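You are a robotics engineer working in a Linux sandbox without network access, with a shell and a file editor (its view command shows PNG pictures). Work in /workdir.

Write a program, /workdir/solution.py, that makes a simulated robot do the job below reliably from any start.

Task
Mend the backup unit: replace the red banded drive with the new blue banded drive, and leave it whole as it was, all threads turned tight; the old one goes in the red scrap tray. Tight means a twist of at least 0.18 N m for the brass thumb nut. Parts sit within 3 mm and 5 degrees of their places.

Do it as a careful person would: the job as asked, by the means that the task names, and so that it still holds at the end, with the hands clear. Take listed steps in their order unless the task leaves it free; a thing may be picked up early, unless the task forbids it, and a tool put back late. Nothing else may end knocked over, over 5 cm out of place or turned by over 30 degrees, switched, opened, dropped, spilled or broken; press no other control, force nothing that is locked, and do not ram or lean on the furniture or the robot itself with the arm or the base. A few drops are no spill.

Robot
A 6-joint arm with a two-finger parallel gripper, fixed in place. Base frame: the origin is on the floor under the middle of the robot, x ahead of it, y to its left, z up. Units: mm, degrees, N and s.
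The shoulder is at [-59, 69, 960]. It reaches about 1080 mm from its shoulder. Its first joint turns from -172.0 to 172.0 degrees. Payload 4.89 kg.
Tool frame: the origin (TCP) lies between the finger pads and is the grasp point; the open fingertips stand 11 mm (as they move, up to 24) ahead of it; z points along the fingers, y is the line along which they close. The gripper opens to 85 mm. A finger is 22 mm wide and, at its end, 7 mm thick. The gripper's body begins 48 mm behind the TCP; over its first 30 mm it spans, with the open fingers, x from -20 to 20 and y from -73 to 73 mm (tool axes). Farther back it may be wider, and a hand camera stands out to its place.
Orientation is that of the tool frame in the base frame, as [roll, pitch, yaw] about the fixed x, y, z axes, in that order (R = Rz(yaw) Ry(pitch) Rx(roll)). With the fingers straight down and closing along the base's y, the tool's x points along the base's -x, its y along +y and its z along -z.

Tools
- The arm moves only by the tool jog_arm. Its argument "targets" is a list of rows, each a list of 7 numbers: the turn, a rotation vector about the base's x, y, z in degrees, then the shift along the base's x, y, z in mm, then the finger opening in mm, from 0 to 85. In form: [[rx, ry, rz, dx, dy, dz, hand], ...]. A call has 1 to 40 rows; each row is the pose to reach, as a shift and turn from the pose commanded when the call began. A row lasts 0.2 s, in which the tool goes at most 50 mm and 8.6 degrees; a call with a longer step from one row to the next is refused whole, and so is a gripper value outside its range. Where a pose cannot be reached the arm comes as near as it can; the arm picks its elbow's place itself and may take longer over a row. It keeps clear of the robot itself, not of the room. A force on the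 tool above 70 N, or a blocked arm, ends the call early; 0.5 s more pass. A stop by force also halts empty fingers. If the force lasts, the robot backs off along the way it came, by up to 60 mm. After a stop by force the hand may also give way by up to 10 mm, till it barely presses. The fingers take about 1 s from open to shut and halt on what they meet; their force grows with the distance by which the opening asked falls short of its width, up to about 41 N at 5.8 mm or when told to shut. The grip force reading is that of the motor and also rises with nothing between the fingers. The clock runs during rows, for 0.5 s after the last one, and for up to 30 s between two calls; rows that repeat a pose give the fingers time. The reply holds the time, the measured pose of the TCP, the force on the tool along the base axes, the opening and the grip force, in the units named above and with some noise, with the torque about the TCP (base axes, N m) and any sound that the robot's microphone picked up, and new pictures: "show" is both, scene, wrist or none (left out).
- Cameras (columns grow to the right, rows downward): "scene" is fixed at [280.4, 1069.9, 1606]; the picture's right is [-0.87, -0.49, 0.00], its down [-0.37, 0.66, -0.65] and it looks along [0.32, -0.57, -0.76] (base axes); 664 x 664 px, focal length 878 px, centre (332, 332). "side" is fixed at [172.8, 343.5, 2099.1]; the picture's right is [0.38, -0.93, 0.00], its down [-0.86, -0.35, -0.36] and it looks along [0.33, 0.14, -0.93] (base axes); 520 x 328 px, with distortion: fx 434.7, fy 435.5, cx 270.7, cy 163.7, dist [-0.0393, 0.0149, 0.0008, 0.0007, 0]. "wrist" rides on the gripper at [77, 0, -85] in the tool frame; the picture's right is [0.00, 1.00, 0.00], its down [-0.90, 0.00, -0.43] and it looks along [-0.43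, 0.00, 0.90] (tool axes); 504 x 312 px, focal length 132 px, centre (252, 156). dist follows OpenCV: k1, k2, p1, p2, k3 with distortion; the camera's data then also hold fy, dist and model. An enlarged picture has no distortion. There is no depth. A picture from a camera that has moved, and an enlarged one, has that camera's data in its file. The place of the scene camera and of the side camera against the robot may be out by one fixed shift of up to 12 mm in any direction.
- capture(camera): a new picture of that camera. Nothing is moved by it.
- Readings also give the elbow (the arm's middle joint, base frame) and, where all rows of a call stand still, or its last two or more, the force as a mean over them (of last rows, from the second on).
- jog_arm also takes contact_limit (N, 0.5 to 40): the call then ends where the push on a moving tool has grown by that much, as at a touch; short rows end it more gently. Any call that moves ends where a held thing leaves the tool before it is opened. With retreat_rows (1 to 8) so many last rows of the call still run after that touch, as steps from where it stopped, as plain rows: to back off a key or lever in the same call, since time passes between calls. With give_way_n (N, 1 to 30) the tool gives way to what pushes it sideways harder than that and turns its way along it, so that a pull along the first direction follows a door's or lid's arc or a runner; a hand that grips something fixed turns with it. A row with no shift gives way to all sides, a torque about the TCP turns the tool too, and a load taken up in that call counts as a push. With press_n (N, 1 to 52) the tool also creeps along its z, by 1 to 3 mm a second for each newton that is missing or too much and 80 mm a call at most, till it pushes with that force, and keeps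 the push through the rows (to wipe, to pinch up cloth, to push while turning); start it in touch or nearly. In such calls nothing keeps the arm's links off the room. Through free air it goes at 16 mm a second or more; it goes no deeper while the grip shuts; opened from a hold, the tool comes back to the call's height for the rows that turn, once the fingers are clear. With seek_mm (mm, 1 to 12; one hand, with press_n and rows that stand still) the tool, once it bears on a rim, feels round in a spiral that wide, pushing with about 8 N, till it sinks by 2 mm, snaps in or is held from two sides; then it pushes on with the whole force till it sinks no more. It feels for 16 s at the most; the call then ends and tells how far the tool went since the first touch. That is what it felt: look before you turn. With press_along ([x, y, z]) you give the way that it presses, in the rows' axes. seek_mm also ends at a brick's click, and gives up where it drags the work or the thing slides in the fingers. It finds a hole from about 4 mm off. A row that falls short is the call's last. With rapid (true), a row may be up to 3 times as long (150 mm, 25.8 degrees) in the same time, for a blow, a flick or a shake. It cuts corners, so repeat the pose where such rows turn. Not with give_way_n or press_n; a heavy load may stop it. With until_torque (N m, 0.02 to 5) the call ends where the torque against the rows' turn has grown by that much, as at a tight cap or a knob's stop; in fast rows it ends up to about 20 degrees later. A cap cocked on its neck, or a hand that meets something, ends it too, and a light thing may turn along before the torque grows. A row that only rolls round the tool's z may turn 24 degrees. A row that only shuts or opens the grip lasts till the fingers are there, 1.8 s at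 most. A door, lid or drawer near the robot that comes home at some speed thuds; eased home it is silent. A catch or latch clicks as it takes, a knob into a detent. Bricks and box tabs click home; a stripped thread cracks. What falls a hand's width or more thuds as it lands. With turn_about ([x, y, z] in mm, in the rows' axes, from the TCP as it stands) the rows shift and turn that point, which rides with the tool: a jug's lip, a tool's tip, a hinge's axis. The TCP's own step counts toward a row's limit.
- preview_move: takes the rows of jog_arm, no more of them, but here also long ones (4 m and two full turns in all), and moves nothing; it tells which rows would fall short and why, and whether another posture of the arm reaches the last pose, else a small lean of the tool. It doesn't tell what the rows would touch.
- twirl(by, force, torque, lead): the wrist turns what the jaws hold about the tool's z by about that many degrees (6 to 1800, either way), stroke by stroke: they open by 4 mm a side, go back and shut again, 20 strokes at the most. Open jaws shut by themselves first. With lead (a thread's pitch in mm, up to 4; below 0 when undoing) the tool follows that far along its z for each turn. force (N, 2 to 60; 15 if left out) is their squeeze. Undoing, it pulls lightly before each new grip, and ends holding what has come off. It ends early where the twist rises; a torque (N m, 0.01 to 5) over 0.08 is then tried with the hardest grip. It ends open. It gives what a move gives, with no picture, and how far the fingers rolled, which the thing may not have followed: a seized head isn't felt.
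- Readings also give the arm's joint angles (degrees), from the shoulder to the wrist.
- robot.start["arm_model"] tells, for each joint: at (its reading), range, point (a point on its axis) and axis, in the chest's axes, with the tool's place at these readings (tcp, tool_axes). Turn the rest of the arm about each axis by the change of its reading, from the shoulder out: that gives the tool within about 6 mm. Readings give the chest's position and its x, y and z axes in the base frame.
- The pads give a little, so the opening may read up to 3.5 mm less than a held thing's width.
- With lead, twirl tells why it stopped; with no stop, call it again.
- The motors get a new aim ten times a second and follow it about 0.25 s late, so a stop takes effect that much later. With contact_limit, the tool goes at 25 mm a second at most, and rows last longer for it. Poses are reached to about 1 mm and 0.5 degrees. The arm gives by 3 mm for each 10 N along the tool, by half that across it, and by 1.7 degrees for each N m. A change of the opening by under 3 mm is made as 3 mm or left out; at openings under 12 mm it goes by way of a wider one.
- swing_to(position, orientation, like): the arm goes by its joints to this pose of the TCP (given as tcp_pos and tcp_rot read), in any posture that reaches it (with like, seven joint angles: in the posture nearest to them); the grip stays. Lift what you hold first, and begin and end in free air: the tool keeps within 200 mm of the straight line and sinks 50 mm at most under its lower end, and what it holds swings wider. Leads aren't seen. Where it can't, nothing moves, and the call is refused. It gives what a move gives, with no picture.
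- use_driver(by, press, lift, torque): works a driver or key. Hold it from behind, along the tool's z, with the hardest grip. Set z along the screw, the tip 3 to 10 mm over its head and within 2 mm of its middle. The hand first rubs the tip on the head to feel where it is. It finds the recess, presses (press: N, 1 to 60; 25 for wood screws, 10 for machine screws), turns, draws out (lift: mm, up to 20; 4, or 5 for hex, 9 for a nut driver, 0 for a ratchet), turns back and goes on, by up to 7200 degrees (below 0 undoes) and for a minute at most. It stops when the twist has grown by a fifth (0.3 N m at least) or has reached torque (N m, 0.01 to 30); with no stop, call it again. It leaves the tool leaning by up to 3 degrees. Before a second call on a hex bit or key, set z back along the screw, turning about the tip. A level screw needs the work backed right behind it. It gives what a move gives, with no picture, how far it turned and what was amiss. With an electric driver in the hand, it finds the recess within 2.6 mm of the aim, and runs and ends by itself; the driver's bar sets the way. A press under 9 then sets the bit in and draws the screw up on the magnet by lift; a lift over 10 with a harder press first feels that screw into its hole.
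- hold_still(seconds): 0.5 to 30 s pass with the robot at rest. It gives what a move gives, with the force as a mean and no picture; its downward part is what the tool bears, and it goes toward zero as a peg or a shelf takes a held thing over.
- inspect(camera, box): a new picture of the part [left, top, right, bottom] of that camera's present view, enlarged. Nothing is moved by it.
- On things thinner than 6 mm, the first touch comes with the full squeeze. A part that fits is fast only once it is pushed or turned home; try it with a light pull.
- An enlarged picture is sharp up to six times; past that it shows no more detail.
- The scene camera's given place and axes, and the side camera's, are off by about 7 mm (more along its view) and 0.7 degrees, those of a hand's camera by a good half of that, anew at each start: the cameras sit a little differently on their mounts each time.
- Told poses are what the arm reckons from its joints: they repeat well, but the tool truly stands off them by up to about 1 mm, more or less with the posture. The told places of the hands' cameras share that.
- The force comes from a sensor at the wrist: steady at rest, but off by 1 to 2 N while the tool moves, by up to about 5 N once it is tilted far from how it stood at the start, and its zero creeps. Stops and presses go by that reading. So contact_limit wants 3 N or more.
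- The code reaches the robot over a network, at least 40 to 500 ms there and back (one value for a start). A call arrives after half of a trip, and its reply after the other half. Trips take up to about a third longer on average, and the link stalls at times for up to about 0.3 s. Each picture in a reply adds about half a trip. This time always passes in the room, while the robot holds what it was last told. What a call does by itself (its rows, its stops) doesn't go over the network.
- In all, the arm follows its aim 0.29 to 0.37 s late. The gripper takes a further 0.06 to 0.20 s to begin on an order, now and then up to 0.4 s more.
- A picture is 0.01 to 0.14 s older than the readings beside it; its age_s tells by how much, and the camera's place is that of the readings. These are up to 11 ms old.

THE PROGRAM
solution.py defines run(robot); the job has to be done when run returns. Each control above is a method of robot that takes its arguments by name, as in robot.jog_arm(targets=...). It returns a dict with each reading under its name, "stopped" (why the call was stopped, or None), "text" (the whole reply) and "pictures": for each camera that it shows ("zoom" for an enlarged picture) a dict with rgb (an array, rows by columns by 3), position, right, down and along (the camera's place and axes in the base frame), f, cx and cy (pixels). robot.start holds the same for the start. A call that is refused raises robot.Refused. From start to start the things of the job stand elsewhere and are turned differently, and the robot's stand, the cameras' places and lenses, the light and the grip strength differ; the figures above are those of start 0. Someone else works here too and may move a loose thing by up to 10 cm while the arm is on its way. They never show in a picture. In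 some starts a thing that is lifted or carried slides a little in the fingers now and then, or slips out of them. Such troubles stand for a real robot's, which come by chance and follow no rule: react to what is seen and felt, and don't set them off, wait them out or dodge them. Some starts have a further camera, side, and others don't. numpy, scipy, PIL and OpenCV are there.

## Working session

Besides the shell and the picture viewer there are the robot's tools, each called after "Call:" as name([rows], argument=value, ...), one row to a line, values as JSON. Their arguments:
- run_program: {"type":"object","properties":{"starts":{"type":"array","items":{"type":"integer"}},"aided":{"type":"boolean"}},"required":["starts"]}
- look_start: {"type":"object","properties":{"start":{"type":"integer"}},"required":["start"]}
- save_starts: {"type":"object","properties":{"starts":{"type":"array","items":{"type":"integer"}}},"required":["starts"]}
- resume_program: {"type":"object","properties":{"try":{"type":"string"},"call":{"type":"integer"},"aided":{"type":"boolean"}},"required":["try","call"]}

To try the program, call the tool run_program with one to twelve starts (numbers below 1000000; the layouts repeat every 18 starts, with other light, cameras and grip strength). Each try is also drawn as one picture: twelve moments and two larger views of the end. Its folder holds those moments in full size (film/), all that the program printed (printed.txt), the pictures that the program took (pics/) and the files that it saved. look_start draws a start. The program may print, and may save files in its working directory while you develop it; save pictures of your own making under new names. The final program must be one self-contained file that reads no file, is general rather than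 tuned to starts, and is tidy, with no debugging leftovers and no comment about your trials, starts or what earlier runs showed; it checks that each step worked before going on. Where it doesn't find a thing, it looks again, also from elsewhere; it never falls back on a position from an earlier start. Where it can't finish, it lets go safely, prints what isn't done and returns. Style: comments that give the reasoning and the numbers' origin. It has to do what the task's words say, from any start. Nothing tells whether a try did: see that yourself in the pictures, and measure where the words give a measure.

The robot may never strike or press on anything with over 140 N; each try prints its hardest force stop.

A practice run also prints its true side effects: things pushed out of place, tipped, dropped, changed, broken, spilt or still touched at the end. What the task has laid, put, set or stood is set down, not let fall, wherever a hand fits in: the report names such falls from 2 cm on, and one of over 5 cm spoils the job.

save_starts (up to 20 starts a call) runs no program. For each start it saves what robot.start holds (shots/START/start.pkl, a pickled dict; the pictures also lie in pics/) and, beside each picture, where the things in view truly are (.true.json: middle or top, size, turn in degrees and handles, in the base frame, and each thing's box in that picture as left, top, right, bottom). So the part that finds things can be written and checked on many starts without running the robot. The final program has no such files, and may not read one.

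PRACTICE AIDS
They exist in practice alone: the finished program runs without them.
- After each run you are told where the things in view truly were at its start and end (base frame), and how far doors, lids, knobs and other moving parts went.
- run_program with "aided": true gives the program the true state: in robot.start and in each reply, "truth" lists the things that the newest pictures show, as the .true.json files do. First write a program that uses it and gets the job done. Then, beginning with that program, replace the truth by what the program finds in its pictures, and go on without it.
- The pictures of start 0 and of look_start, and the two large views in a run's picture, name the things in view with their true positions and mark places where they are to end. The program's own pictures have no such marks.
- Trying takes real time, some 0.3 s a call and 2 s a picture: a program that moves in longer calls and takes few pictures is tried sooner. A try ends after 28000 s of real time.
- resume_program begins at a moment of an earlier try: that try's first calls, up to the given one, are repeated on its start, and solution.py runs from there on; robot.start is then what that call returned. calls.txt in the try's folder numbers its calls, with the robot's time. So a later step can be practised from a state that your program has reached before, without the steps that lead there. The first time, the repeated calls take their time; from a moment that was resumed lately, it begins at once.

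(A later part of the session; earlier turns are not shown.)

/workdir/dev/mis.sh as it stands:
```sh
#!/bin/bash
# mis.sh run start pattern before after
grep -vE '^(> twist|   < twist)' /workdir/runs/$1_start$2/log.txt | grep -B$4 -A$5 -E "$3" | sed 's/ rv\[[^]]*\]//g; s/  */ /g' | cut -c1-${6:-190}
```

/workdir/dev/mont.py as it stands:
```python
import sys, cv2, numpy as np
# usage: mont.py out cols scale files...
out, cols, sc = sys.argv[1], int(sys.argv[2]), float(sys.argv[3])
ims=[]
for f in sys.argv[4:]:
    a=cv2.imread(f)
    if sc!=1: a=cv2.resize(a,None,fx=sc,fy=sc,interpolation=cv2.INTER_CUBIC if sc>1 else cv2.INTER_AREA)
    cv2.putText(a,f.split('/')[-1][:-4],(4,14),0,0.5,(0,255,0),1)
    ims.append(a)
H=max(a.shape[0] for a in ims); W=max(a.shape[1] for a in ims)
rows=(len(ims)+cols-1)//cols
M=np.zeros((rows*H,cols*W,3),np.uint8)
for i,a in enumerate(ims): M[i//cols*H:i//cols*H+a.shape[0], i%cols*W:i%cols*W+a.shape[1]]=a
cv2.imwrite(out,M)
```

Call:
run_program(starts=[0,1,2,3,4,5,6,8,9,12,16,17], aided=true)

```text
start 0: the program ran to its end; ended at 440 s after 279 calls; force stops 0; side effects: backup failed on the floor; backup failed was dropped, not set down; picture: runs/015_start0/film.png
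truly, at the start (base frame, mm): silver unit lid middle [615.0, 604.0, 859.0], turned -90.0 degrees; blue banded drive middle [615.0, 774.0, 800.0], turned -90.0 degrees; brass thumb nut middle [615.0, 666.0, 883.0], turned -90.0 degrees; brass thumb nut middle [615.0, 542.0, 883.0], turned -90.0 degrees; red scrap tray top [615.0, 399.0, 754.0], turned 90.0 degrees
truly, at the end (base frame, mm): yellow clamp bar middle [370.0, 657.0, 745.0], turned -92.0 degrees; silver unit lid middle [423.0, 457.0, 774.0], turned -90.0 degrees; blue banded drive middle [615.0, 636.0, 810.0], turned -90.0 degrees; blue banded drive middle [615.0, 774.0, 800.0], turned -90.0 degrees; blue banded drive middle [615.0, 572.0, 810.0], turned -90.0 degrees; brass thumb nut middle [451.0, 604.0, 750.0], turned 47.0 degrees; brass thumb nut middle [455.0, 697.0, 750.0], turned 49.0 degrees; red scrap tray top [615.0, 399.0, 754.0], turned 90.0 degrees; backup unit middle [615.0, 604.0, 817.0], turned -90.0 degrees; repair parts board middle [670.0, 604.0, 760.0], turned -90.0 degrees; yellow cloth middle [647.0, 1049.0, 758.0], its own corners [[560.0, 1105.0, 743.0], [596.0, 1040.0, 740.0], [692.0, 953.0, 741.0], [651.0, 1100.0, 741.0]], 22% lying open
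Trying again: the red banded drive slipped out of the fingers.
Stopped: the red banded drive is not to be found. Not done: lay the old drive in the tray; put in the new drive; put back the clamp bar; put back the lid; put back the first nut; put back the second nut; tighten the second nut; tighten the first nut.

start 1: the program ran to its end; ended at 643 s after 365 calls; force stops 0; side effects: backup failed was dropped, not set down; picture: runs/015_start1/film.png
truly, at the start (base frame, mm): silver unit lid middle [515.0, 654.0, 859.0], turned -90.0 degrees; blue banded drive middle [515.0, 824.0, 800.0], turned -90.0 degrees; brass thumb nut middle [515.0, 716.0, 883.0], turned -90.0 degrees; brass thumb nut middle [515.0, 592.0, 883.0], turned -90.0 degrees; red scrap tray top [515.0, 449.0, 754.0], turned 90.0 degrees
truly, at the end (base frame, mm): yellow clamp bar middle [352.0, 414.0, 745.0], turned -90.0 degrees; silver unit lid middle [318.0, 807.0, 774.0], turned -90.0 degrees; blue banded drive middle [515.0, 686.0, 810.0], turned -90.0 degrees; blue banded drive middle [530.0, 805.0, 781.0], turned -90.0 degrees; blue banded drive middle [515.0, 622.0, 810.0], turned -90.0 degrees; brass thumb nut middle [346.0, 654.0, 750.0], turned 45.0 degrees; brass thumb nut middle [346.0, 561.0, 750.0], turned 49.0 degrees; red banded drive middle [516.0, 461.0, 770.0], turned 34.0 degrees; red scrap tray top [515.0, 449.0, 754.0], turned 90.0 degrees; backup unit middle [515.0, 654.0, 817.0], turned -90.0 degrees; repair parts board middle [570.0, 654.0, 760.0], turned -90.0 degrees; red scrap tray middle [515.0, 449.0, 763.0], turned -90.0 degrees; backup unit leaflet middle [850.0, 606.0, 873.0], turned -89.0 degrees
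Trying again: the red banded drive slipped out of the fingers.
Trying again: the blue banded drive slipped out of the fingers.
Trying again: the blue banded drive is not where it was.
Trying again: the blue banded drive is not where it was.
Trying again: the blue banded drive is not where it was.
Trying again: the blue banded drive is not where it was.
Trying again: the blue banded drive is not where it was.
Trying again: the blue banded drive is not where it was.
Trying again: the blue banded drive is not where it was.
Trying again: the blue banded drive is not where it was.
Trying again: the blue banded drive is not where it was.
Stopped: the blue banded drive is not where it was. Not done: put in the new drive; put back the clamp bar; put back the lid; put back the first nut; put back the second nut; tighten the second nut; tighten the first nut.

start 2: the program ran to its end; ended at 67 s after 51 calls; force stops 0; side effects: none; picture: runs/015_start2/film.png
truly, at the start (base frame, mm): silver unit lid middle [515.0, 654.0, 859.0], turned -90.0 degrees; blue banded drive middle [515.0, 824.0, 800.0], turned -90.0 degrees; brass thumb nut middle [515.0, 716.0, 883.0], turned -90.0 degrees; brass thumb nut middle [515.0, 592.0, 883.0], turned -90.0 degrees; red scrap tray top [515.0, 449.0, 754.0], turned 90.0 degrees; red scrap tray middle [515.0, 449.0, 763.0], turned -90.0 degrees; teal staff t-shirt middle [711.0, 217.0, 796.0], its own corners (two of the hem, then the upper outer ends) [[622.0, 243.0, 746.0], [670.0, 224.0, 745.0], [614.0, 157.0, 759.0], [643.0, 167.0, 745.0]], the middle of its top edge [749.0, 220.0, 840.0], 10% lying open; white washing tub middle [712.0, 217.0, 780.0], turned -90.0 degrees
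truly, at the end (base frame, mm): silver unit lid middle [515.0, 654.0, 859.0], turned -90.0 degrees; blue banded drive middle [515.0, 824.0, 800.0], turned -90.0 degrees; brass thumb nut middle [515.0, 716.0, 883.0], turned -90.0 degrees; brass thumb nut middle [515.0, 592.0, 883.0], turned -90.0 degrees; red scrap tray top [515.0, 449.0, 754.0], turned 90.0 degrees; red plug middle [246.0, 96.0, 745.0], turned 0.0 degrees
Trying again: the arm did not get where it was sent.
Trying again: the arm did not get where it was sent.
Trying again: the arm did not get where it was sent.
Trying again: the arm did not get where it was sent.
Trying again: the arm did not get where it was sent.
Trying again: the arm did not get where it was sent.
Trying again: the arm did not get where it was sent.
Trying again: the arm did not get where it was sent.
Trying again: the arm did not get where it was sent.
Trying again: the arm did not get where it was sent.
Stopped: the arm did not get where it was sent. Not done: find the unit; take off the first nut; take off the second nut; take off the lid; take off the clamp bar; find the old drive; lay the old drive in the tray; put in the new drive; put back the clamp bar; put back the lid; put back the first nut; put back the second nut; tighten the second nut; tighten the first nut.

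start 3: the program ran to its end; ended at 718 s after 381 calls; force stops 0; side effects: none; picture: runs/015_start3/film.png
truly, at the start (base frame, mm): silver unit lid middle [515.0, 604.0, 859.0], turned -90.0 degrees; blue banded drive middle [515.0, 774.0, 800.0], turned -90.0 degrees; brass thumb nut middle [515.0, 666.0, 883.0], turned -90.0 degrees; brass thumb nut middle [515.0, 542.0, 883.0], turned -90.0 degrees; red scrap tray top [515.0, 399.0, 754.0], turned 90.0 degrees
truly, at the end (base frame, mm): yellow clamp bar middle [516.0, 604.0, 865.0], turned -90.0 degrees; silver unit lid middle [306.0, 367.0, 788.0], turned -58.0 degrees; blue banded drive middle [515.0, 636.0, 810.0], turned -90.0 degrees; blue banded drive middle [515.0, 774.0, 800.0], turned -90.0 degrees; blue banded drive middle [515.0, 572.0, 810.0], turned -90.0 degrees; brass thumb nut middle [347.0, 604.0, 750.0], turned 47.0 degrees; brass thumb nut middle [352.0, 700.0, 750.0], turned 48.0 degrees; red banded drive middle [515.0, 604.0, 810.0], turned -90.0 degrees; red scrap tray top [515.0, 399.0, 754.0], turned 90.0 degrees; backup unit middle [515.0, 604.0, 817.0], turned -90.0 degrees; repair parts board middle [570.0, 604.0, 760.0], turned -90.0 degrees; red scrap tray middle [515.0, 399.0, 763.0], turned -90.0 degrees; backup unit leaflet middle [846.0, 511.0, 873.0], turned -92.0 degrees
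Trying again: the lid slipped out of the fingers.
Trying again: the hand cannot get at the lid.
Trying again: the hand cannot get at the lid.
Trying again: the hand cannot get at the lid.
Trying again: the hand cannot get at the lid.
Trying again: the hand cannot get at the lid.
Trying again: the lid is not where it was.
Trying again: the lid is not where it was.
Trying again: the lid is not where it was.
Trying again: the lid is not where it was.
Stopped: the lid is not where it was. Not done: take off the lid; take off the clamp bar; find the old drive; lay the old drive in the tray; put in the new drive; put back the clamp bar; put back the lid; put back the first nut; put back the second nut; tighten the second nut; tighten the first nut.

start 4: the program ran to its end; ended at 504 s after 287 calls; force stops 0; side effects: none; picture: runs/015_start4/film.png
truly, at the start (base frame, mm): silver unit lid middle [565.0, 704.0, 859.0], turned -90.0 degrees; blue banded drive middle [565.0, 874.0, 800.0], turned -90.0 degrees; brass thumb nut middle [565.0, 766.0, 883.0], turned -90.0 degrees; brass thumb nut middle [565.0, 642.0, 883.0], turned -90.0 degrees; red scrap tray top [565.0, 499.0, 754.0], turned 90.0 degrees
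truly, at the end (base frame, mm): silver unit lid middle [565.0, 704.0, 859.0], turned -90.0 degrees; blue banded drive middle [565.0, 874.0, 800.0], turned -90.0 degrees; brass thumb nut middle [505.0, 746.0, 763.0], turned -85.0 degrees; brass thumb nut middle [565.0, 642.0, 883.0], turned -90.0 degrees; red scrap tray top [565.0, 499.0, 754.0], turned 90.0 degrees; backup unit middle [565.0, 704.0, 817.0], turned -90.0 degrees; repair parts board middle [620.0, 704.0, 760.0], turned -90.0 degrees; red scrap tray middle [565.0, 499.0, 763.0], turned -90.0 degrees; backup unit leaflet middle [899.0, 722.0, 873.0], turned -85.0 degrees
Trying again: the thumb nut slipped out of the fingers.
Trying again: the hand cannot get at the thumb nut.
Trying again: the hand cannot get at the thumb nut.
Trying again: the hand cannot get at the thumb nut.
Trying again: the hand cannot get at the thumb nut.
Trying again: the hand cannot get at the thumb nut.
Trying again: the hand cannot get at the thumb nut.
Trying again: the hand cannot get at the thumb nut.
Trying again: the hand cannot get at the thumb nut.
Trying again: the hand cannot get at the thumb nut.
Stopped: the hand cannot get at the thumb nut. Not done: take off the first nut; take off the second nut; take off the lid; take off the clamp bar; find the old drive; lay the old drive in the tray; put in the new drive; put back the clamp bar; put back the lid; put back the first nut; put back the second nut; tighten the second nut; tighten the first nut.

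start 5: the program ran to its end; ended at 800 s after 431 calls; force stops 0; side effects: backup lid on the floor; picture: runs/015_start5/film.png
truly, at the start (base frame, mm): silver unit lid middle [515.0, 654.0, 859.0], turned -90.0 degrees; blue banded drive middle [515.0, 824.0, 800.0], turned -90.0 degrees; brass thumb nut middle [515.0, 716.0, 883.0], turned -90.0 degrees; brass thumb nut middle [515.0, 592.0, 883.0], turned -90.0 degrees; red scrap tray top [515.0, 449.0, 754.0], turned 90.0 degrees; red scrap tray middle [515.0, 449.0, 763.0], turned -90.0 degrees; red plug middle [246.0, 96.0, 745.0], turned 0.0 degrees; blue plug middle [298.0, 98.0, 746.0], turned 0.0 degrees; black plug middle [350.0, 96.0, 745.0], turned 0.0 degrees
truly, at the end (base frame, mm): yellow clamp bar middle [515.0, 654.0, 865.0], turned -90.0 degrees; silver unit lid middle [267.0, 346.0, 34.0], turned 17.0 degrees; blue banded drive middle [515.0, 686.0, 810.0], turned -90.0 degrees; blue banded drive middle [515.0, 824.0, 800.0], turned -90.0 degrees; blue banded drive middle [515.0, 622.0, 810.0], turned -90.0 degrees; brass thumb nut middle [351.0, 635.0, 750.0], turned 47.0 degrees; brass thumb nut middle [351.0, 727.0, 750.0], turned 48.0 degrees; red banded drive middle [515.0, 654.0, 810.0], turned -90.0 degrees; red scrap tray top [515.0, 449.0, 754.0], turned 90.0 degrees; backup unit middle [515.0, 654.0, 817.0], turned -90.0 degrees; repair parts board middle [570.0, 654.0, 760.0], turned -90.0 degrees; backup unit leaflet middle [833.0, 580.0, 873.0], turned -96.0 degrees; red scrap tray middle [515.0, 449.0, 763.0], turned -90.0 degrees
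Trying again: the lid slipped out of the fingers.
Trying again: the hand cannot get at the lid.
Trying again: the hand cannot get at the lid.
Trying again: the hand cannot get at the lid.
Trying again: the hand cannot get at the lid.
Trying again: the hand cannot get at the lid.
Trying again: the hand cannot get at the lid.
Trying again: the hand cannot get at the lid.
Trying again: the hand cannot get at the lid.
Trying again: the hand cannot get at the lid.
Stopped: the hand cannot get at the lid. Not done: take off the lid; take off the clamp bar; find the old drive; lay the old drive in the tray; put in the new drive; put back the clamp bar; put back the lid; put back the first nut; put back the second nut; tighten the second nut; tighten the first nut.

start 6: the program ran to its end; ended at 736 s after 434 calls; force stops 0; side effects: backup failed was dropped, not set down; picture: runs/015_start6/film.png
truly, at the start (base frame, mm): silver unit lid middle [515.0, 654.0, 859.0], turned -90.0 degrees; blue banded drive middle [515.0, 824.0, 800.0], turned -90.0 degrees; brass thumb nut middle [515.0, 716.0, 883.0], turned -90.0 degrees; brass thumb nut middle [515.0, 592.0, 883.0], turned -90.0 degrees; red scrap tray top [515.0, 449.0, 754.0], turned 90.0 degrees; red scrap tray middle [515.0, 449.0, 763.0], turned -90.0 degrees; backup unit middle [515.0, 654.0, 817.0], turned -90.0 degrees; teal staff t-shirt middle [711.0, 216.0, 796.0], its own corners (two of the hem, then the upper outer ends) [[622.0, 242.0, 746.0], [671.0, 224.0, 745.0], [614.0, 157.0, 759.0], [643.0, 167.0, 745.0]], the middle of its top edge [749.0, 219.0, 840.0], 10% lying open; repair parts board middle [570.0, 654.0, 760.0], turned -90.0 degrees; white washing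 tub middle [712.0, 217.0, 780.0], turned -90.0 degrees
truly, at the end (base frame, mm): yellow clamp bar middle [227.0, 839.0, 745.0], turned -118.0 degrees; silver unit lid middle [319.0, 438.0, 774.0], turned -90.0 degrees; blue banded drive middle [515.0, 686.0, 810.0], turned -90.0 degrees; blue banded drive middle [515.0, 654.0, 810.0], turned -90.0 degrees; blue banded drive middle [515.0, 622.0, 810.0], turned -90.0 degrees; brass thumb nut middle [351.0, 682.0, 750.0], turned 48.0 degrees; brass thumb nut middle [350.0, 590.0, 753.0], turned -179.0 degrees; red banded drive middle [519.0, 437.0, 769.0], turned 108.0 degrees; red scrap tray top [515.0, 449.0, 754.0], turned 90.0 degrees; teal staff t-shirt middle [711.0, 216.0, 796.0], its own corners (two of the hem, then the upper outer ends) [[622.0, 242.0, 746.0], [671.0, 224.0, 745.0], [614.0, 157.0, 759.0], [643.0, 167.0, 745.0]], the middle of its top edge [749.0, 219.0, 840.0], 10% lying open; white washing tub middle [712.0, 217.0, 780.0], turned -90.0 degrees; red scrap tray middle [515.0, 449.0, 763.0], turned -90.0 degrees; backup unit middle [515.0, 654.0, 817.0], turned -90.0 degrees; repair parts board middle [570.0, 654.0, 760.0], turned -90.0 degrees; backup unit leaflet middle [824.0, 721.0, 873.0], turned -90.0 degrees
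Trying again: the thumb nut slipped out of the fingers.
Trying again: the hand cannot get at the thumb nut.
Trying again: the red banded drive slipped out of the fingers.
Trying again: the clamp bar is not where it was.
Stopped: the clamp bar is not to be found. Not done: put back the clamp bar; put back the lid; put back the first nut; put back the second nut; tighten the second nut; tighten the first nut.

start 8: the program ran to its end; ended at 693 s after 392 calls; force stops 0; side effects: none; picture: runs/015_start8/film.png
truly, at the start (base frame, mm): silver unit lid middle [515.0, 654.0, 859.0], turned -90.0 degrees; blue banded drive middle [515.0, 824.0, 800.0], turned -90.0 degrees; brass thumb nut middle [515.0, 716.0, 883.0], turned -90.0 degrees; brass thumb nut middle [515.0, 592.0, 883.0], turned -90.0 degrees; red scrap tray top [515.0, 449.0, 754.0], turned 90.0 degrees; backup unit middle [515.0, 654.0, 817.0], turned -90.0 degrees; red scrap tray middle [515.0, 449.0, 763.0], turned -90.0 degrees
truly, at the end (base frame, mm): yellow clamp bar middle [351.0, 410.0, 745.0], turned -90.0 degrees; silver unit lid middle [320.0, 806.0, 774.0], turned -90.0 degrees; blue banded drive middle [515.0, 686.0, 810.0], turned -90.0 degrees; blue banded drive middle [229.0, 694.0, 775.0], turned -90.0 degrees; blue banded drive middle [515.0, 622.0, 810.0], turned -90.0 degrees; brass thumb nut middle [347.0, 654.0, 750.0], turned 46.0 degrees; brass thumb nut middle [358.0, 558.0, 750.0], turned 48.0 degrees; red banded drive middle [516.0, 432.0, 759.0], turned 114.0 degrees; red scrap tray top [515.0, 449.0, 754.0], turned 90.0 degrees; backup unit middle [515.0, 654.0, 817.0], turned -90.0 degrees; repair parts board middle [570.0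, 654.0, 760.0], turned -90.0 degrees; red scrap tray middle [515.0, 449.0, 763.0], turned -90.0 degrees; backup unit leaflet middle [835.0, 795.0, 873.0], turned -90.0 degrees
Trying again: the lid slipped out of the fingers.
Trying again: the blue banded drive slipped out of the fingers.
Trying again: the blue banded drive is not where it was.
Trying again: the blue banded drive is not where it was.
Trying again: the blue banded drive is not where it was.
Trying again: the blue banded drive is not where it was.
Trying again: the blue banded drive is not where it was.
Trying again: the blue banded drive is not where it was.
Trying again: the blue banded drive is not where it was.
Trying again: the blue banded drive is not where it was.
Trying again: the blue banded drive is not where it was.
Stopped: the blue banded drive is not where it was. Not done: put in the new drive; put back the clamp bar; put back the lid; put back the first nut; put back the second nut; tighten the second nut; tighten the first nut.

start 9: the program ran to its end; ended at 614 s after 327 calls; force stops 0; side effects: none; picture: runs/015_start9/film.png
truly, at the start (base frame, mm): silver unit lid middle [565.0, 654.0, 859.0], turned -90.0 degrees; blue banded drive middle [565.0, 824.0, 800.0], turned -90.0 degrees; brass thumb nut middle [565.0, 716.0, 883.0], turned -90.0 degrees; brass thumb nut middle [565.0, 592.0, 883.0], turned -90.0 degrees; red scrap tray top [565.0, 449.0, 754.0], turned 90.0 degrees
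truly, at the end (base frame, mm): yellow clamp bar middle [459.0, 724.0, 745.0], turned -88.0 degrees; silver unit lid middle [374.0, 414.0, 774.0], turned -90.0 degrees; blue banded drive middle [565.0, 686.0, 810.0], turned -90.0 degrees; blue banded drive middle [565.0, 824.0, 800.0], turned -90.0 degrees; blue banded drive middle [565.0, 622.0, 810.0], turned -90.0 degrees; brass thumb nut middle [397.0, 653.0, 750.0], turned 46.0 degrees; brass thumb nut middle [401.0, 561.0, 750.0], turned 49.0 degrees; red banded drive middle [565.0, 654.0, 810.0], turned -90.0 degrees; red scrap tray top [565.0, 449.0, 754.0], turned 90.0 degrees; backup unit middle [565.0, 654.0, 817.0], turned -90.0 degrees; repair parts board middle [620.0, 654.0, 760.0], turned -90.0 degrees; red scrap tray middle [565.0, 449.0, 763.0], turned -90.0 degrees; backup unit leaflet middle [900.0, 648.0, 873.0], turned -85.0 degrees
Trying again: the arm did not get where it was sent.
Trying again: the arm did not get where it was sent.
Trying again: the clamp bar slipped out of the fingers.
Trying again: the hand cannot get at the clamp bar.
Trying again: the hand cannot get at the clamp bar.
Trying again: the hand cannot get at the clamp bar.
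Trying again: the hand cannot get at the clamp bar.
Trying again: the hand cannot get at the clamp bar.
Trying again: the hand cannot get at the clamp bar.
Trying again: the hand cannot get at the clamp bar.
Trying again: the hand cannot get at the clamp bar.
Trying again: the hand cannot get at the clamp bar.
Stopped: the hand cannot get at the clamp bar. Not done: take off the clamp bar; find the old drive; lay the old drive in the tray; put in the new drive; put back the clamp bar; put back the lid; put back the first nut; put back the second nut; tighten the second nut; tighten the first nut.

start 12: the program ran to its end; ended at 792 s after 368 calls; force stops 0; side effects: backup failed was dropped, not set down; picture: runs/015_start12/film.png
truly, at the start (base frame, mm): silver unit lid middle [515.0, 704.0, 859.0], turned -90.0 degrees; blue banded drive middle [515.0, 874.0, 800.0], turned -90.0 degrees; brass thumb nut middle [515.0, 766.0, 883.0], turned -90.0 degrees; brass thumb nut middle [515.0, 642.0, 883.0], turned -90.0 degrees; red scrap tray top [515.0, 499.0, 754.0], turned 90.0 degrees; black plug middle [350.0, 146.0, 745.0], turned 0.0 degrees; blue plug middle [298.0, 148.0, 746.0], turned 0.0 degrees; white plug middle [402.0, 146.0, 744.0], turned 0.0 degrees; red plug middle [246.0, 146.0, 745.0], turned 0.0 degrees; red scrap tray middle [515.0, 499.0, 763.0], turned -90.0 degrees
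truly, at the end (base frame, mm): yellow clamp bar middle [278.0, 819.0, 745.0], turned -90.0 degrees; silver unit lid middle [317.0, 464.0, 774.0], turned -88.0 degrees; blue banded drive middle [515.0, 736.0, 810.0], turned -90.0 degrees; blue banded drive middle [515.0, 874.0, 800.0], turned -90.0 degrees; blue banded drive middle [515.0, 672.0, 810.0], turned -90.0 degrees; brass thumb nut middle [347.0, 704.0, 750.0], turned 134.0 degrees; brass thumb nut middle [348.0, 612.0, 750.0], turned 47.0 degrees; red banded drive middle [421.0, 526.0, 767.0], turned 0.0 degrees; red scrap tray top [515.0, 499.0, 754.0], turned 90.0 degrees; red scrap tray middle [515.0, 499.0, 763.0], turned -90.0 degrees; backup unit middle [515.0, 704.0, 817.0], turned -90.0 degrees; teal staff t-shirt middle [711.0, 266.0, 796.0], its own corners (two of the hem, then the upper outer ends) [[622.0, 292.0, 746.0], [671.0, 274.0, 745.0], [614.0, 207.0, 759.0], [643.0, 217.0, 745.0]], the middle of its top edge [749.0, 269.0, 840.0], 10% lying open; repair parts board middle [570.0, 704.0, 760.0], turned -90.0 degrees; white washing tub middle [712.0, 267.0, 780.0], turned -90.0 degrees; white plug middle [402.0, 146.0, 744.0], turned 0.0 degrees; black plug middle [350.0, 146.0, 745.0], turned 0.0 degrees
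Trying again: the thumb nut slipped out of the fingers.
Trying again: the red banded drive slipped out of the fingers.
Trying again: the hand cannot get at the red banded drive.
Trying again: the hand cannot get at the red banded drive.
Trying again: the hand cannot get at the red banded drive.
Trying again: the hand cannot get at the red banded drive.
Trying again: the hand cannot get at the red banded drive.
Trying again: the hand cannot get at the red banded drive.
Trying again: the hand cannot get at the red banded drive.
Trying again: the hand cannot get at the red banded drive.
Trying again: the hand cannot get at the red banded drive.
Stopped: the hand cannot get at the red banded drive. Not done: lay the old drive in the tray; put in the new drive; put back the clamp bar; put back the lid; put back the first nut; put back the second nut; tighten the second nut; tighten the first nut.

start 16: the program ran to its end; ended at 564 s after 348 calls; force stops 0; side effects: backup nut2 on the floor; picture: runs/015_start16/film.png
truly, at the start (base frame, mm): silver unit lid middle [615.0, 654.0, 859.0], turned -90.0 degrees; blue banded drive middle [615.0, 824.0, 800.0], turned -90.0 degrees; brass thumb nut middle [615.0, 716.0, 883.0], turned -90.0 degrees; brass thumb nut middle [615.0, 592.0, 883.0], turned -90.0 degrees; red scrap tray top [615.0, 449.0, 754.0], turned 90.0 degrees
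truly, at the end (base frame, mm): silver unit lid middle [615.0, 654.0, 859.0], turned -90.0 degrees; blue banded drive middle [615.0, 824.0, 800.0], turned -90.0 degrees; brass thumb nut middle [444.0, 653.0, 750.0], turned -116.0 degrees; brass thumb nut middle [82.0, 1273.0, 10.0], turned 179.0 degrees; red scrap tray top [615.0, 449.0, 754.0], turned 90.0 degrees; backup unit middle [615.0, 654.0, 817.0], turned -90.0 degrees; repair parts board middle [670.0, 654.0, 760.0], turned -90.0 degrees; red scrap tray middle [615.0, 449.0, 763.0], turned -90.0 degrees
Trying again: the thumb nut slipped out of the fingers.
Stopped: the thumb nut is not to be found. Not done: take off the second nut; take off the lid; take off the clamp bar; find the old drive; lay the old drive in the tray; put in the new drive; put back the clamp bar; put back the lid; put back the first nut; put back the second nut; tighten the second nut; tighten the first nut.

start 17: the program ran to its end; ended at 1120 s after 554 calls; force stops 0; side effects: none; picture: runs/015_start17/film.png
truly, at the start (base frame, mm): silver unit lid middle [515.0, 654.0, 859.0], turned -90.0 degrees; blue banded drive middle [515.0, 824.0, 800.0], turned -90.0 degrees; brass thumb nut middle [515.0, 716.0, 883.0], turned -90.0 degrees; brass thumb nut middle [515.0, 592.0, 883.0], turned -90.0 degrees; red scrap tray top [515.0, 449.0, 754.0], turned 90.0 degrees; white plug middle [402.0, 96.0, 744.0], turned 0.0 degrees; black plug middle [350.0, 96.0, 745.0], turned 0.0 degrees; red scrap tray middle [515.0, 449.0, 763.0], turned -90.0 degrees; blue plug middle [298.0, 98.0, 746.0], turned 0.0 degrees; red plug middle [246.0, 96.0, 745.0], turned 0.0 degrees; teal staff t-shirt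 middle [711.0, 216.0, 796.0], its own corners (two of the hem, then the upper outer ends) [[622.0, 242.0, 746.0], [671.0, 224.0, 745.0], [614.0, 157.0, 759.0], [643.0, 167.0, 745.0]], the middle of its top edge [749.0, 219.0, 840.0], 10% lying open; mini computer middle [545.0, 11.0, 770.0], turned -90.0 degrees; white washing tub middle [712.0, 217.0, 780.0], turned -90.0 degrees
truly, at the end (base frame, mm): yellow clamp bar middle [516.0, 654.0, 865.0], turned -90.0 degrees; silver unit lid middle [344.0, 773.0, 774.0], turned -101.0 degrees; blue banded drive middle [515.0, 823.0, 800.0], turned -90.0 degrees; blue banded drive middle [515.0, 622.0, 810.0], turned -90.0 degrees; brass thumb nut middle [351.0, 654.0, 750.0], turned 40.0 degrees; brass thumb nut middle [351.0, 562.0, 750.0], turned 48.0 degrees; red banded drive middle [515.0, 654.0, 810.0], turned -90.0 degrees; red scrap tray top [515.0, 449.0, 754.0], turned 90.0 degrees; backup unit middle [515.0, 654.0, 817.0], turned -90.0 degrees; repair parts board middle [570.0, 654.0, 760.0], turned -90.0 degrees; yellow cloth middle [547.0, 1099.0, 758.0], its own corners [[460.0, 1155.0, 743.0], [496.0, 1090.0, 740.0], [592.0, 1003.0, 741.0], [551.0, 1150.0, 741.0]], 22% lying open
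Trying again: the thumb nut slipped out of the fingers.
Trying again: the thumb nut slipped out of the fingers.
Trying again: the lid slipped out of the fingers.
Trying again: the lid is not where it was.
Trying again: the lid is not where it was.
Trying again: the lid is not where it was.
Trying again: the lid is not where it was.
Trying again: the lid is not where it was.
Trying again: the lid is not where it was.
Trying again: the lid is not where it was.
Trying again: the lid is not where it was.
Trying again: the lid is not where it was.
Stopped: the lid is not where it was. Not done: take off the lid; take off the clamp bar; find the old drive; lay the old drive in the tray; put in the new drive; put back the clamp bar; put back the lid; put back the first nut; put back the second nut; tighten the second nut; tighten the first nut.
```

```bash
cd /workdir; head -12 runs/015_start2/log.txt | cut -c1-220; dev/mis.sh 015 9 'did not get' 4 0; grep -h DROP runs/015_start*/log.txt | grep -v PLAN | cut -c1-120; cat runs/015_start2/calls.txt | head -5
```

```text
DROP PLAN 2 {'red': {1: 0.7}, 'blue': {1: 0.9}, 'thumb': {3: 0.8}}
  #0 t0.0 [ 537.   339.1 1127.7] [180.0, 0.1, 180.0] F [0. 0. 0.] Mz 0.00 w 85.3  
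> survey  []
  #1 t2.6 [ 397.9  578.1 1080. ] [-179.8, -0.1, 178.4] F [ 1.  -0.5  0.7] Mz -0.03 w 85.3  
  #4 t5.6 [ 399.1  657.4 1079.7] [-179.9, -0.1, 178.9] F [ 0.5 -0.3  0.2] Mz -0.02 w 85.3  
  #7 t8.6 [ 393.   579.  1080.1] [179.8, 0.3, 178.9] F [0.3 0.3 1.1] Mz 0.00 w 85.3  
  #10 t11.5 [ 393.5  658.5 1080.1] [-179.9, -0.1, 178.9] F [ 0.8 -0.3  0.6] Mz -0.02 w 85.3  
  #13 t14.7 [ 387.3  563.3 1080.1] [179.9, -0.1, 179.9] F [0.3 0.2 1. ] Mz -0.02 w 85.3  
  #16 t17.7 [ 387.4  644.6 1079.9] [-180.0, 0.4, 179.9] F [ 0.1 -0.6  0.5] Mz -0.01 w 85.3  
  #19 t20.6 [ 387.8  643.5 1160.5] [179.9, 0.4, 179.8] F [0.1 0.5 0.9] Mz -0.03 w 85.3  
  #20 t23.4 [ 483.2  301.2 1160. ] [-179.9, -0.4, -144.5] F [0.2 0.3 0.8] Mz -0.02 w 85.3  
  #23 t27.7 [ 580.3    3.6 1160.1] [-179.9, 0.2, -179.4] F [0.1 0.3 0.8] Mz -0.01 w 85.3  
 #14 t21.1 [ 26.1 519.2 1160.2] [179.9, 0.0, -86.0] F [0.5 0. 0.2] Mz -0.01 w 85.1 
 #17 t25.9 [ 330. 444.7 1160.3] [-179.7, 0.0, -121.1] F [-0.2 0.4 -0.2] Mz -0.02 w 85.1 
 #20 t32.0 [-265.7 405.2 1159.5] [-179.9, -0.2, -51.3] F [ 0.5 -0.1 -0.2] Mz 0.00 w 85.1 
 #23 t35.4 [-220.5 394.3 1159.7] [-180.0, -0.1, -57.1] F [-0.4 -0.1 0.3] Mz -0.01 w 85.1 
!! Mishap the arm did not get where it was sent
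--
 #47 t71.7 [ 429.2 657.6 1160.8] [-179.8, 0.0, -179.9] F [-0.5 -0.4 -0.5] Mz -0.02 w 85.1 
 #48 t74.5 [ 329.8 444.8 1159.4] [179.9, -0.1, -121.1] F [0.4 0.3 0.2] Mz -0.01 w 85.1 
 #51 t80.6 [-265.9 404.7 1160.3] [-179.7, -0.1, -51.1] F [0.5 0.3 0. ] Mz 0.01 w 85.1 
 #54 t84.0 [-222.5 394.5 1160.1] [-179.9, 0.1, -56.7] F [-0.2 -0.1 0.4] Mz 0.00 w 85.1 
!! Mishap the arm did not get where it was sent
DROP red banded drive at [ 618.1  577.6 1003.8] yaw 67.6 tilt 7.2 row 5 of 30
DROP red banded drive at [520.7 538.8 997.1] yaw 2.3 tilt 28.0 row 14 of 30
DROP blue banded drive at [ 515.5  731.9 1000.7] yaw 90.1 tilt 0.1 row 9 of 17
DROP thumb nut at [487.4 755.4 928.7] yaw 88.6 tilt 0.5 row 2 of 17
DROP red banded drive at [519.9 557.7 985.4] yaw -18.7 tilt 34.2 row 17 of 30
DROP thumb nut at [572.6 634.3 928.1] yaw -31.6 tilt 2.2 row 4 of 20
DROP lid at [491.4 672.7 948.1] yaw 90.1 tilt 0.1 row 2 of 21
DROP lid at [464.6 567.4 948.2] yaw 89.8 tilt 0.1 row 4 of 22
DROP thumb nut at [508.  744.5 915.8] yaw 78.6 tilt 0.2 row 4 of 16
DROP lid at [428.3 578.2 935.7] yaw 89.7 tilt 0.1 row 8 of 23
DROP thumb nut at [418.1 590.6 881.1] yaw -30.8 tilt 0.3 row 7 of 15
DROP red banded drive at [516.8 459.3 907.4] yaw -59.6 tilt 42.2 row 24 of 30
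DROP lid at [393.1 749.4 888.4] yaw 90.0 tilt 0.0 row 12 of 22
DROP blue banded drive at [ 515.1  685.  1000.4] yaw 89.8 tilt 0.3 row 12 of 17
DROP clamp bar at [450.1 729.7 817.9] yaw 90.2 tilt 0.3 row 10 of 21
1 2.6 s jog_arm
2 3.8 s hold_still
3 4.0 s inspect
4 5.6 s jog_arm
5 6.8 s hold_still
```

```bash
cd /workdir; ls runs/015_start1/film | head -20; python3 - <<'EOF'
import cv2,glob,numpy as np
ims=[]
for s in (1,3,4,6,8,9,12,17):
    f=sorted(glob.glob(f'runs/015_start{s}/film/*'))
    im=cv2.imread(f'runs/015_start{s}/film.png')
    im=im[600:1000,120:520].copy(); cv2.putText(im,str(s),(5,25),0,0.9,(0,255,0),2); ims.append(im)
cv2.imwrite('dev/a.png',np.vstack([np.hstack(ims[:4]),np.hstack(ims[4:])]))
EOF
```

```text
00_0s.png
01_23s.png
02_51s.png
03_91s.png
04_122s.png
05_157s.png
06_203s.png
07_253s.png
08_317s.png
09_419s.png
10_518s.png
11_643s.png
```

View /workdir/dev/a.png

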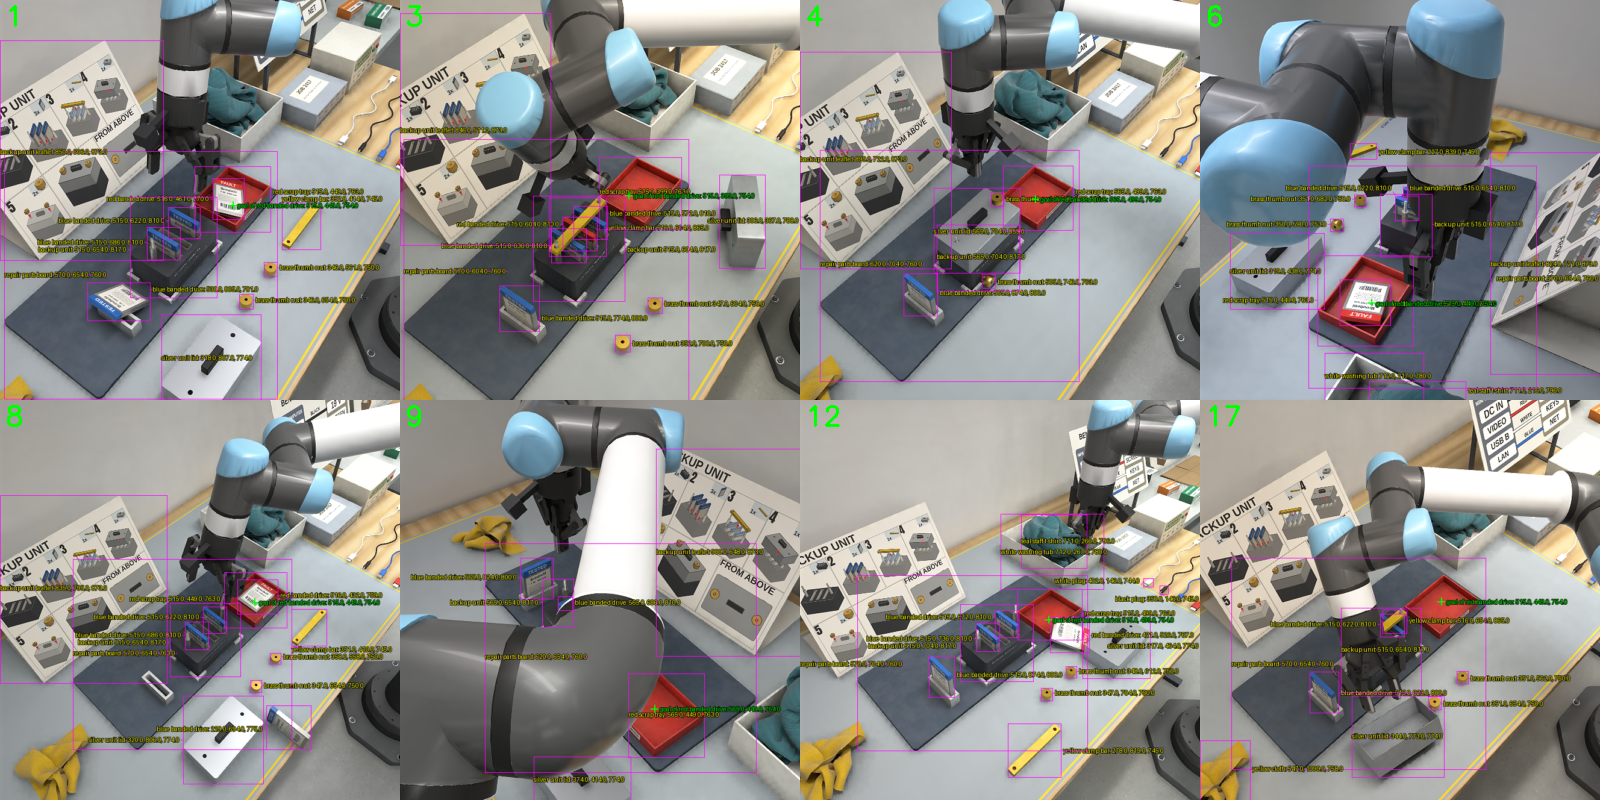

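```bash
cd /workdir; ls runs/015_start2/pics | head -8; ls runs/015_start9/pics | head -8; python3 dev/mont.py dev/b.png 3 0.8 $(ls runs/015_start2/pics/*.png | head -6 | tail -3) $(ls runs/015_start9/pics/*.png | head -6 | tail -3); head -14 runs/015_start9/log.txt | cut -c1-100
```

```text
000_scene.json
000_scene.png
000_side.json
000_side.png
000_wrist.json
000_wrist.png
003_zoom.json
003_zoom.png
000_scene.json
000_scene.png
000_side.json
000_side.png
000_wrist.json
000_wrist.png
003_zoom.json
003_zoom.png
DROP PLAN 9 {'clamp': {1: 0.5}, 'red': {1: 0.1}, 'thumb': {3: 0.6}}
  #0 t0.0 [  23.3  560.2 1135.3] [-179.9, 0.0, 180.0] F [0. 0. 0.] Mz 0.00 w 85.1  
> survey  []
  #1 t3.5 [ 439.7  575.4 1080.5] [-180.0, -0.1, 180.0] F [-0.2  0.1  0.5] Mz -0.02 w 85.1  
  #4 t7.0 [ 439.3  655.7 1079.3] [-179.9, -0.1, -179.5] F [-0.1 -0.2  0.6] Mz -0.02 w 85.1  
  #7 t10.6 [ 443.2  583.1 1080.1] [-180.0, -0.1, 179.7] F [-0.2  0.1 -0.3] Mz 0.00 w 85.1  
  #10 t14.0 [ 443.2  663.1 1079.7] [180.0, 0.2, 179.3] F [0.5 0.  0.1] Mz 0.01 w 85.1  
  #13 t17.5 [ 443.3  663.  1160. ] [179.9, 0.3, 179.3] F [ 0.1  0.1 -0.3] Mz -0.01 w 85.1  
  #14 t21.1 [  26.1  519.2 1160.2] [179.9, 0.0, -86.0] F [0.5 0.  0.2] Mz -0.01 w 85.1  
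  #17 t25.9 [ 330.   444.7 1160.3] [-179.7, 0.0, -121.1] F [-0.2  0.4 -0.2] Mz -0.02 w 85.1  
  #20 t32.0 [-265.7  405.2 1159.5] [-179.9, -0.2, -51.3] F [ 0.5 -0.1 -0.2] Mz 0.00 w 85.1  
  #23 t35.4 [-220.5  394.3 1159.7] [-180.0, -0.1, -57.1] F [-0.4 -0.1  0.3] Mz -0.01 w 85.1  
!! Mishap the arm did not get where it was sent
> clear_hand  []
```

View /workdir/dev/b.png

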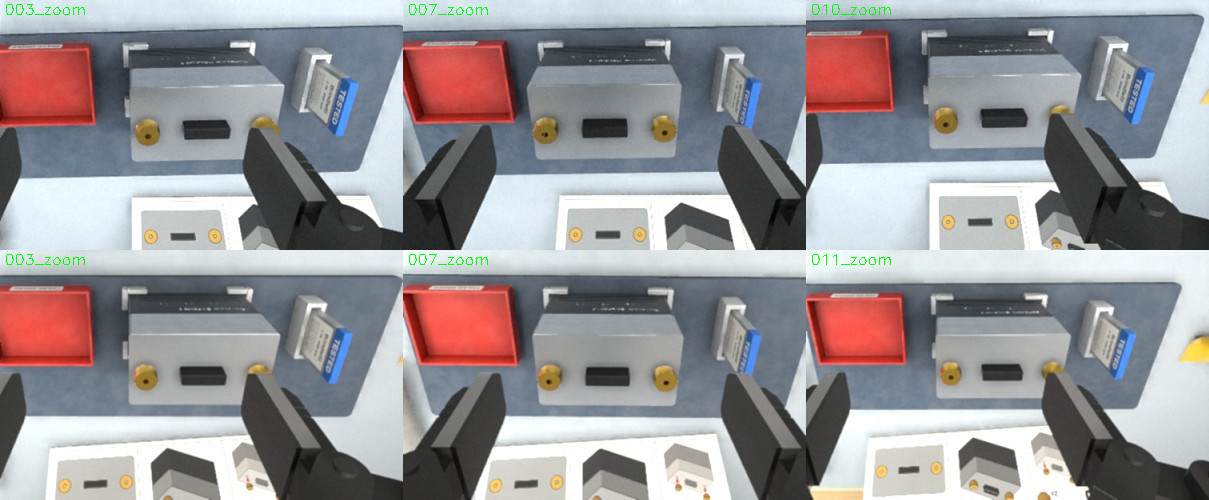

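```bash
cd /workdir; F='s/ rv\[[^]]*\]//g; s/  */ /g'; awk '/bar is not where/{f=1} f' runs/015_start6/log.txt | grep -E '^(>|!!|   <|    ident)' | sed "$F" | cut -c1-170 | head -20; grep -B3 'bar is not where' runs/015_start6/log.txt | sed "$F" | cut -c1-170; echo == 17; dev/mis.sh 015 17 'nut slipped' 2 0; grep -A60 'nut slipped' runs/015_start17/log.txt | grep 'examine \[' | sed "$F" | cut -c1-170; for s in 1 3 8 17; do echo == $s; grep -E 'ident|< examine|< confirm' runs/015_start$s/log.txt | tail -4 | sed "$F" | cut -c1-200; done
```

```text
!! Mishap the clamp bar is not where it was
> clear_hand []
> refit clamp bar [-23.0, 10.0]
> take clamp bar []
> search clamp bar []
> examine clamp bar []
 ident46 share 0.33 moved [ 5.9 -1.2 -7.2] -> [ 515.5 1106.7 748.7] yaw 111.5 tilt 34.3 (3.9s)
 < examine None TRUE 
> examine clamp bar []
 ident47 share 0.05 moved [-7.9 8.5 2.9] -> [279.1 826.2 752.8] yaw 97.4 tilt 0.0 (2.3s)
 < examine None TRUE [227.0, 839.0, 745.0] y-118.0 t0
> examine clamp bar []
 ident48 share 0.39 moved [ 9.2 -4.7 6.9] -> [ 507.9 1053.7 789. ] yaw 69.8 tilt 34.5 (4.3s)
 < examine None TRUE 
> examine clamp bar []
 ident49 share 0.23 moved [8.4 6.6 4.1] -> [ 489. 1044.6 809.9] yaw 108.2 tilt 9.6 (3.0s)
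 < examine None TRUE 
> examine clamp bar []
 ident50 share 0.27 moved [8.1 8. 6.5] -> [ 516. 1070.9 774.4] yaw 118.0 tilt 37.5 (3.5s)
 < examine None TRUE 
 #275 t520.6 [287. 818. 789.4] [180.0, -0.3, -89.9] F [-0.1 -0.6 -0.3] Mz 0.00 w 36.1 
 fit45 share 0.00 moved [0. 0. 0.] -> [287.1 817.5 749.3] yaw 90.1 tilt 0.0 (0.0s)
 < confirm None TRUE [227.0, 839.0, 745.0] y-118.0 t0
!! Mishap the clamp bar is not where it was
== 17
 < choose w26 goal [351.6 653.8 760. ] yaw -30.0 tilt 0.0 tool 0@34
 #77 t156.4 [351.5 653.4 813. ] [179.8, -0.1, 33.6] F [ 0.2 -0.3 -0.3] Mz -0.03 w 0.0 stopped in row 15: the held thing left t 
!! Mishap the thumb nut slipped out of the fingers
--
 < choose w26 goal [351.6 653.8 760. ] yaw -30.0 tilt 0.0 tool 0@180
 #104 t202.5 [352.4 653.7 783.5] [-179.9, 0.0, 179.9] F [-0.6 -0.6 0.8] Mz 0.00 w 0.0 stopped in row 4: the held thing left th 
!! Mishap the thumb nut slipped out of the fingers
 < examine [368.4 660.1 759.3] yaw 1.1 tilt 0.0 TRUE [368.0, 660.0, 750.0] y48.0 t0 | [515.0, 592.0, 883.0] y-90.0 t0
 < examine [364.2 657.6 759.2] yaw 1.7 tilt 0.0 TRUE [364.0, 658.0, 750.0] y41.0 t0 | [515.0, 592.0, 883.0] y-90.0 t0
== 1
 < confirm None TRUE [515.0, 686.0, 810.0] y-90.0 t0 | [530.0, 805.0, 781.0] y-90.0 t56 | [515.0, 622.0, 810.0] y-90.0 t0
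 ident54 share 0.53 moved [ 0.6 5.2 -1.5] -> [492.3 663.1 925.6] yaw 89.9 tilt 16.6 (6.0s)
 < examine [492.3 663.1 925.6] yaw 89.9 tilt 16.6 TRUE [515.0, 686.0, 810.0] y-90.0 t0 | [530.0, 805.0, 781.0] y-90.0 t56 | [515.0, 622.0, 810.0] y-90.0 t0
 < confirm None TRUE [515.0, 686.0, 810.0] y-90.0 t0 | [530.0, 805.0, 781.0] y-90.0 t56 | [515.0, 622.0, 810.0] y-90.0 t0
== 3
 < examine None TRUE [306.0, 367.0, 788.0] y-58.0 t90
 ident50 share 0.50 moved [ 1. 0. -1.7] -> [498.5 589.8 883.5] yaw 72.5 tilt 75.9 (8.5s)
 < examine [498.5 589.8 883.5] yaw 72.5 tilt 75.9 TRUE [306.0, 367.0, 788.0] y-58.0 t90
 < confirm None TRUE [306.0, 367.0, 788.0] y-58.0 t90
== 8
 < confirm None TRUE [515.0, 686.0, 810.0] y-90.0 t0 | [229.0, 694.0, 775.0] y-90.0 t90 | [515.0, 622.0, 810.0] y-90.0 t0
 ident59 share 0.51 moved [10. 5.3 -2.5] -> [498.5 662.9 925. ] yaw 90.6 tilt 16.0 (7.0s)
 < examine [498.5 662.9 925. ] yaw 90.6 tilt 16.0 TRUE [515.0, 686.0, 810.0] y-90.0 t0 | [229.0, 694.0, 775.0] y-90.0 t90 | [515.0, 622.0, 810.0] y-90.0 t0
 < confirm None TRUE [515.0, 686.0, 810.0] y-90.0 t0 | [229.0, 694.0, 775.0] y-90.0 t90 | [515.0, 622.0, 810.0] y-90.0 t0
== 17
 < examine None TRUE [344.0, 773.0, 774.0] y-101.0 t154
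 ident71 share 0.47 moved [ 0.1 0.2 -0.5] -> [336.4 848.5 802.5] yaw -156.1 tilt 78.1 (8.4s)
 < examine [336.4 848.5 802.5] yaw -156.1 tilt 78.1 TRUE [344.0, 773.0, 774.0] y-101.0 t154
 < confirm None TRUE [344.0, 773.0, 774.0] y-101.0 t154
```

```bash
cd /workdir; cat dev/lib.py dev/t10.py | head -70; grep -n 'search clamp' -A8 runs/015_start6/log.txt | cut -c1-80; ls runs/015_start6/pics | grep png | sed -n '75,100p' | tr '\n' ' '
```

```text
import glob, pickle, json, sys
for f in sorted(glob.glob('/workdir/src/*.py')): exec(compile(open(f).read(), f, 'exec'))
np.set_printoptions(precision=2,suppress=True,linewidth=200)
def draw(view, shape, pose, img=None, col=(0,255,0), k=1):
    if img is None: img=cv2.resize(np.clip(view.rgb,0,255).astype(np.uint8)[:,:,::-1],None,fx=k,fy=k,interpolation=cv2.INTER_CUBIC)
    for g in shape(pose.inv()(view.pose.p)):
        for u in view.project(pose(g[0])):
            u=(u+0.5)*k-0.5
            if 0<=u[0]<img.shape[1]-1 and 0<=u[1]<img.shape[0]-1: img[int(round(u[1])),int(round(u[0]))]=col
    return img
def grid_(ims, cols, path):
    H=max(a.shape[0] for a in ims); W=max(a.shape[1] for a in ims); rows=(len(ims)+cols-1)//cols
    M=np.zeros((rows*H,cols*W,3),np.uint8)
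    for i,a in enumerate(ims): M[i//cols*H:i//cols*H+a.shape[0], i%cols*W:i%cols*W+a.shape[1]]=a
    cv2.imwrite(path,M)
def loadpic(path):
    d=json.load(open(path[:-4]+'.json')); d={k:(np.array(v) if isinstance(v,list) else v) for k,v in d.items()}
    d['rgb']=cv2.imread(path)[:,:,::-1].copy(); return d
exec(open('/workdir/dev/lib.py').read())
def loadfit(f):
    vs,gp,gR,p,R,sh,truth=pickle.load(open(f,'rb'))
    views=[]
    for rgb,vp,vR,f_,c in vs:
        views.append(View(dict(rgb=rgb,f=f_,cx=c[0]+.5,cy=c[1]+.5),Pose(vp,vR),1.0))
    return views,Pose(gp,gR),Pose(p,R),sh,truth
if __name__=='__main__':
  if len(sys.argv)>1: exec(open('dev/30_view_prev.py').read())
  for n in (22,23,24,25,38,39,40,41,42,43,44,45,46,47):
    views,g,p,sh,truth=loadfit(f'runs/011_start11/f{n:03d}.pkl')
    t=[t for t in truth if 'clamp' in t['name']][0]
    q,s=fit_shape(views,bar_shape,p,(3,3,5,0.5,5,2))
    print(n,'err',q([0,0,-5])-t['centre'],'tilt %.1f true %s share %.2f'%(q.tilt,t['tilt'],s))
357:> search clamp bar []
358-  #280 t528.8 [ 302.4  737.  1002.8] [-179.9, 0.2, -179.9] F [-0.3 -0.1 -0.3
359-  #283 t532.0 [ 285.8  837.3 1002.9] [180.0, -0.4, -179.8] F [ 0.  -0.3 -0.1
360-  #286 t535.5 [ 411.7  794.2 1003.4] [-179.9, 0.2, 179.7] F [ 0.  -0.3 -0.2]
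361-> examine clamp bar []
362-  #289 t538.6 [414.1 817.4 933.3] [-179.9, 0.2, -179.8] F [ 0.1 -0.8 -0.4] M
363-  #292 t541.5 [456.6 796.6 932.9] [179.6, 0.0, -179.8] F [-0.2  0.2 -0.5] Mz
364-    ident46 share 0.33 moved [ 5.9 -1.2 -7.2] rv[-16.   30.3   1. ] -> [ 515
365-   < examine None TRUE 
368_zoom.png 371_zoom.png 374_zoom.png 377_zoom.png 381_zoom.png 384_zoom.png 387_zoom.png 390_zoom.png 393_zoom.png 396_zoom.png 399_zoom.png 402_zoom.png 406_zoom.png 409_zoom.png 412_zoom.png 415_zoom.png 418_zoom.png 421_zoom.png 424_zoom.png 427_zoom.png 431_zoom.png 434_zoom.png 437_zoom.png 440_zoom.png 443_zoom.png 446_zoom.png 
```

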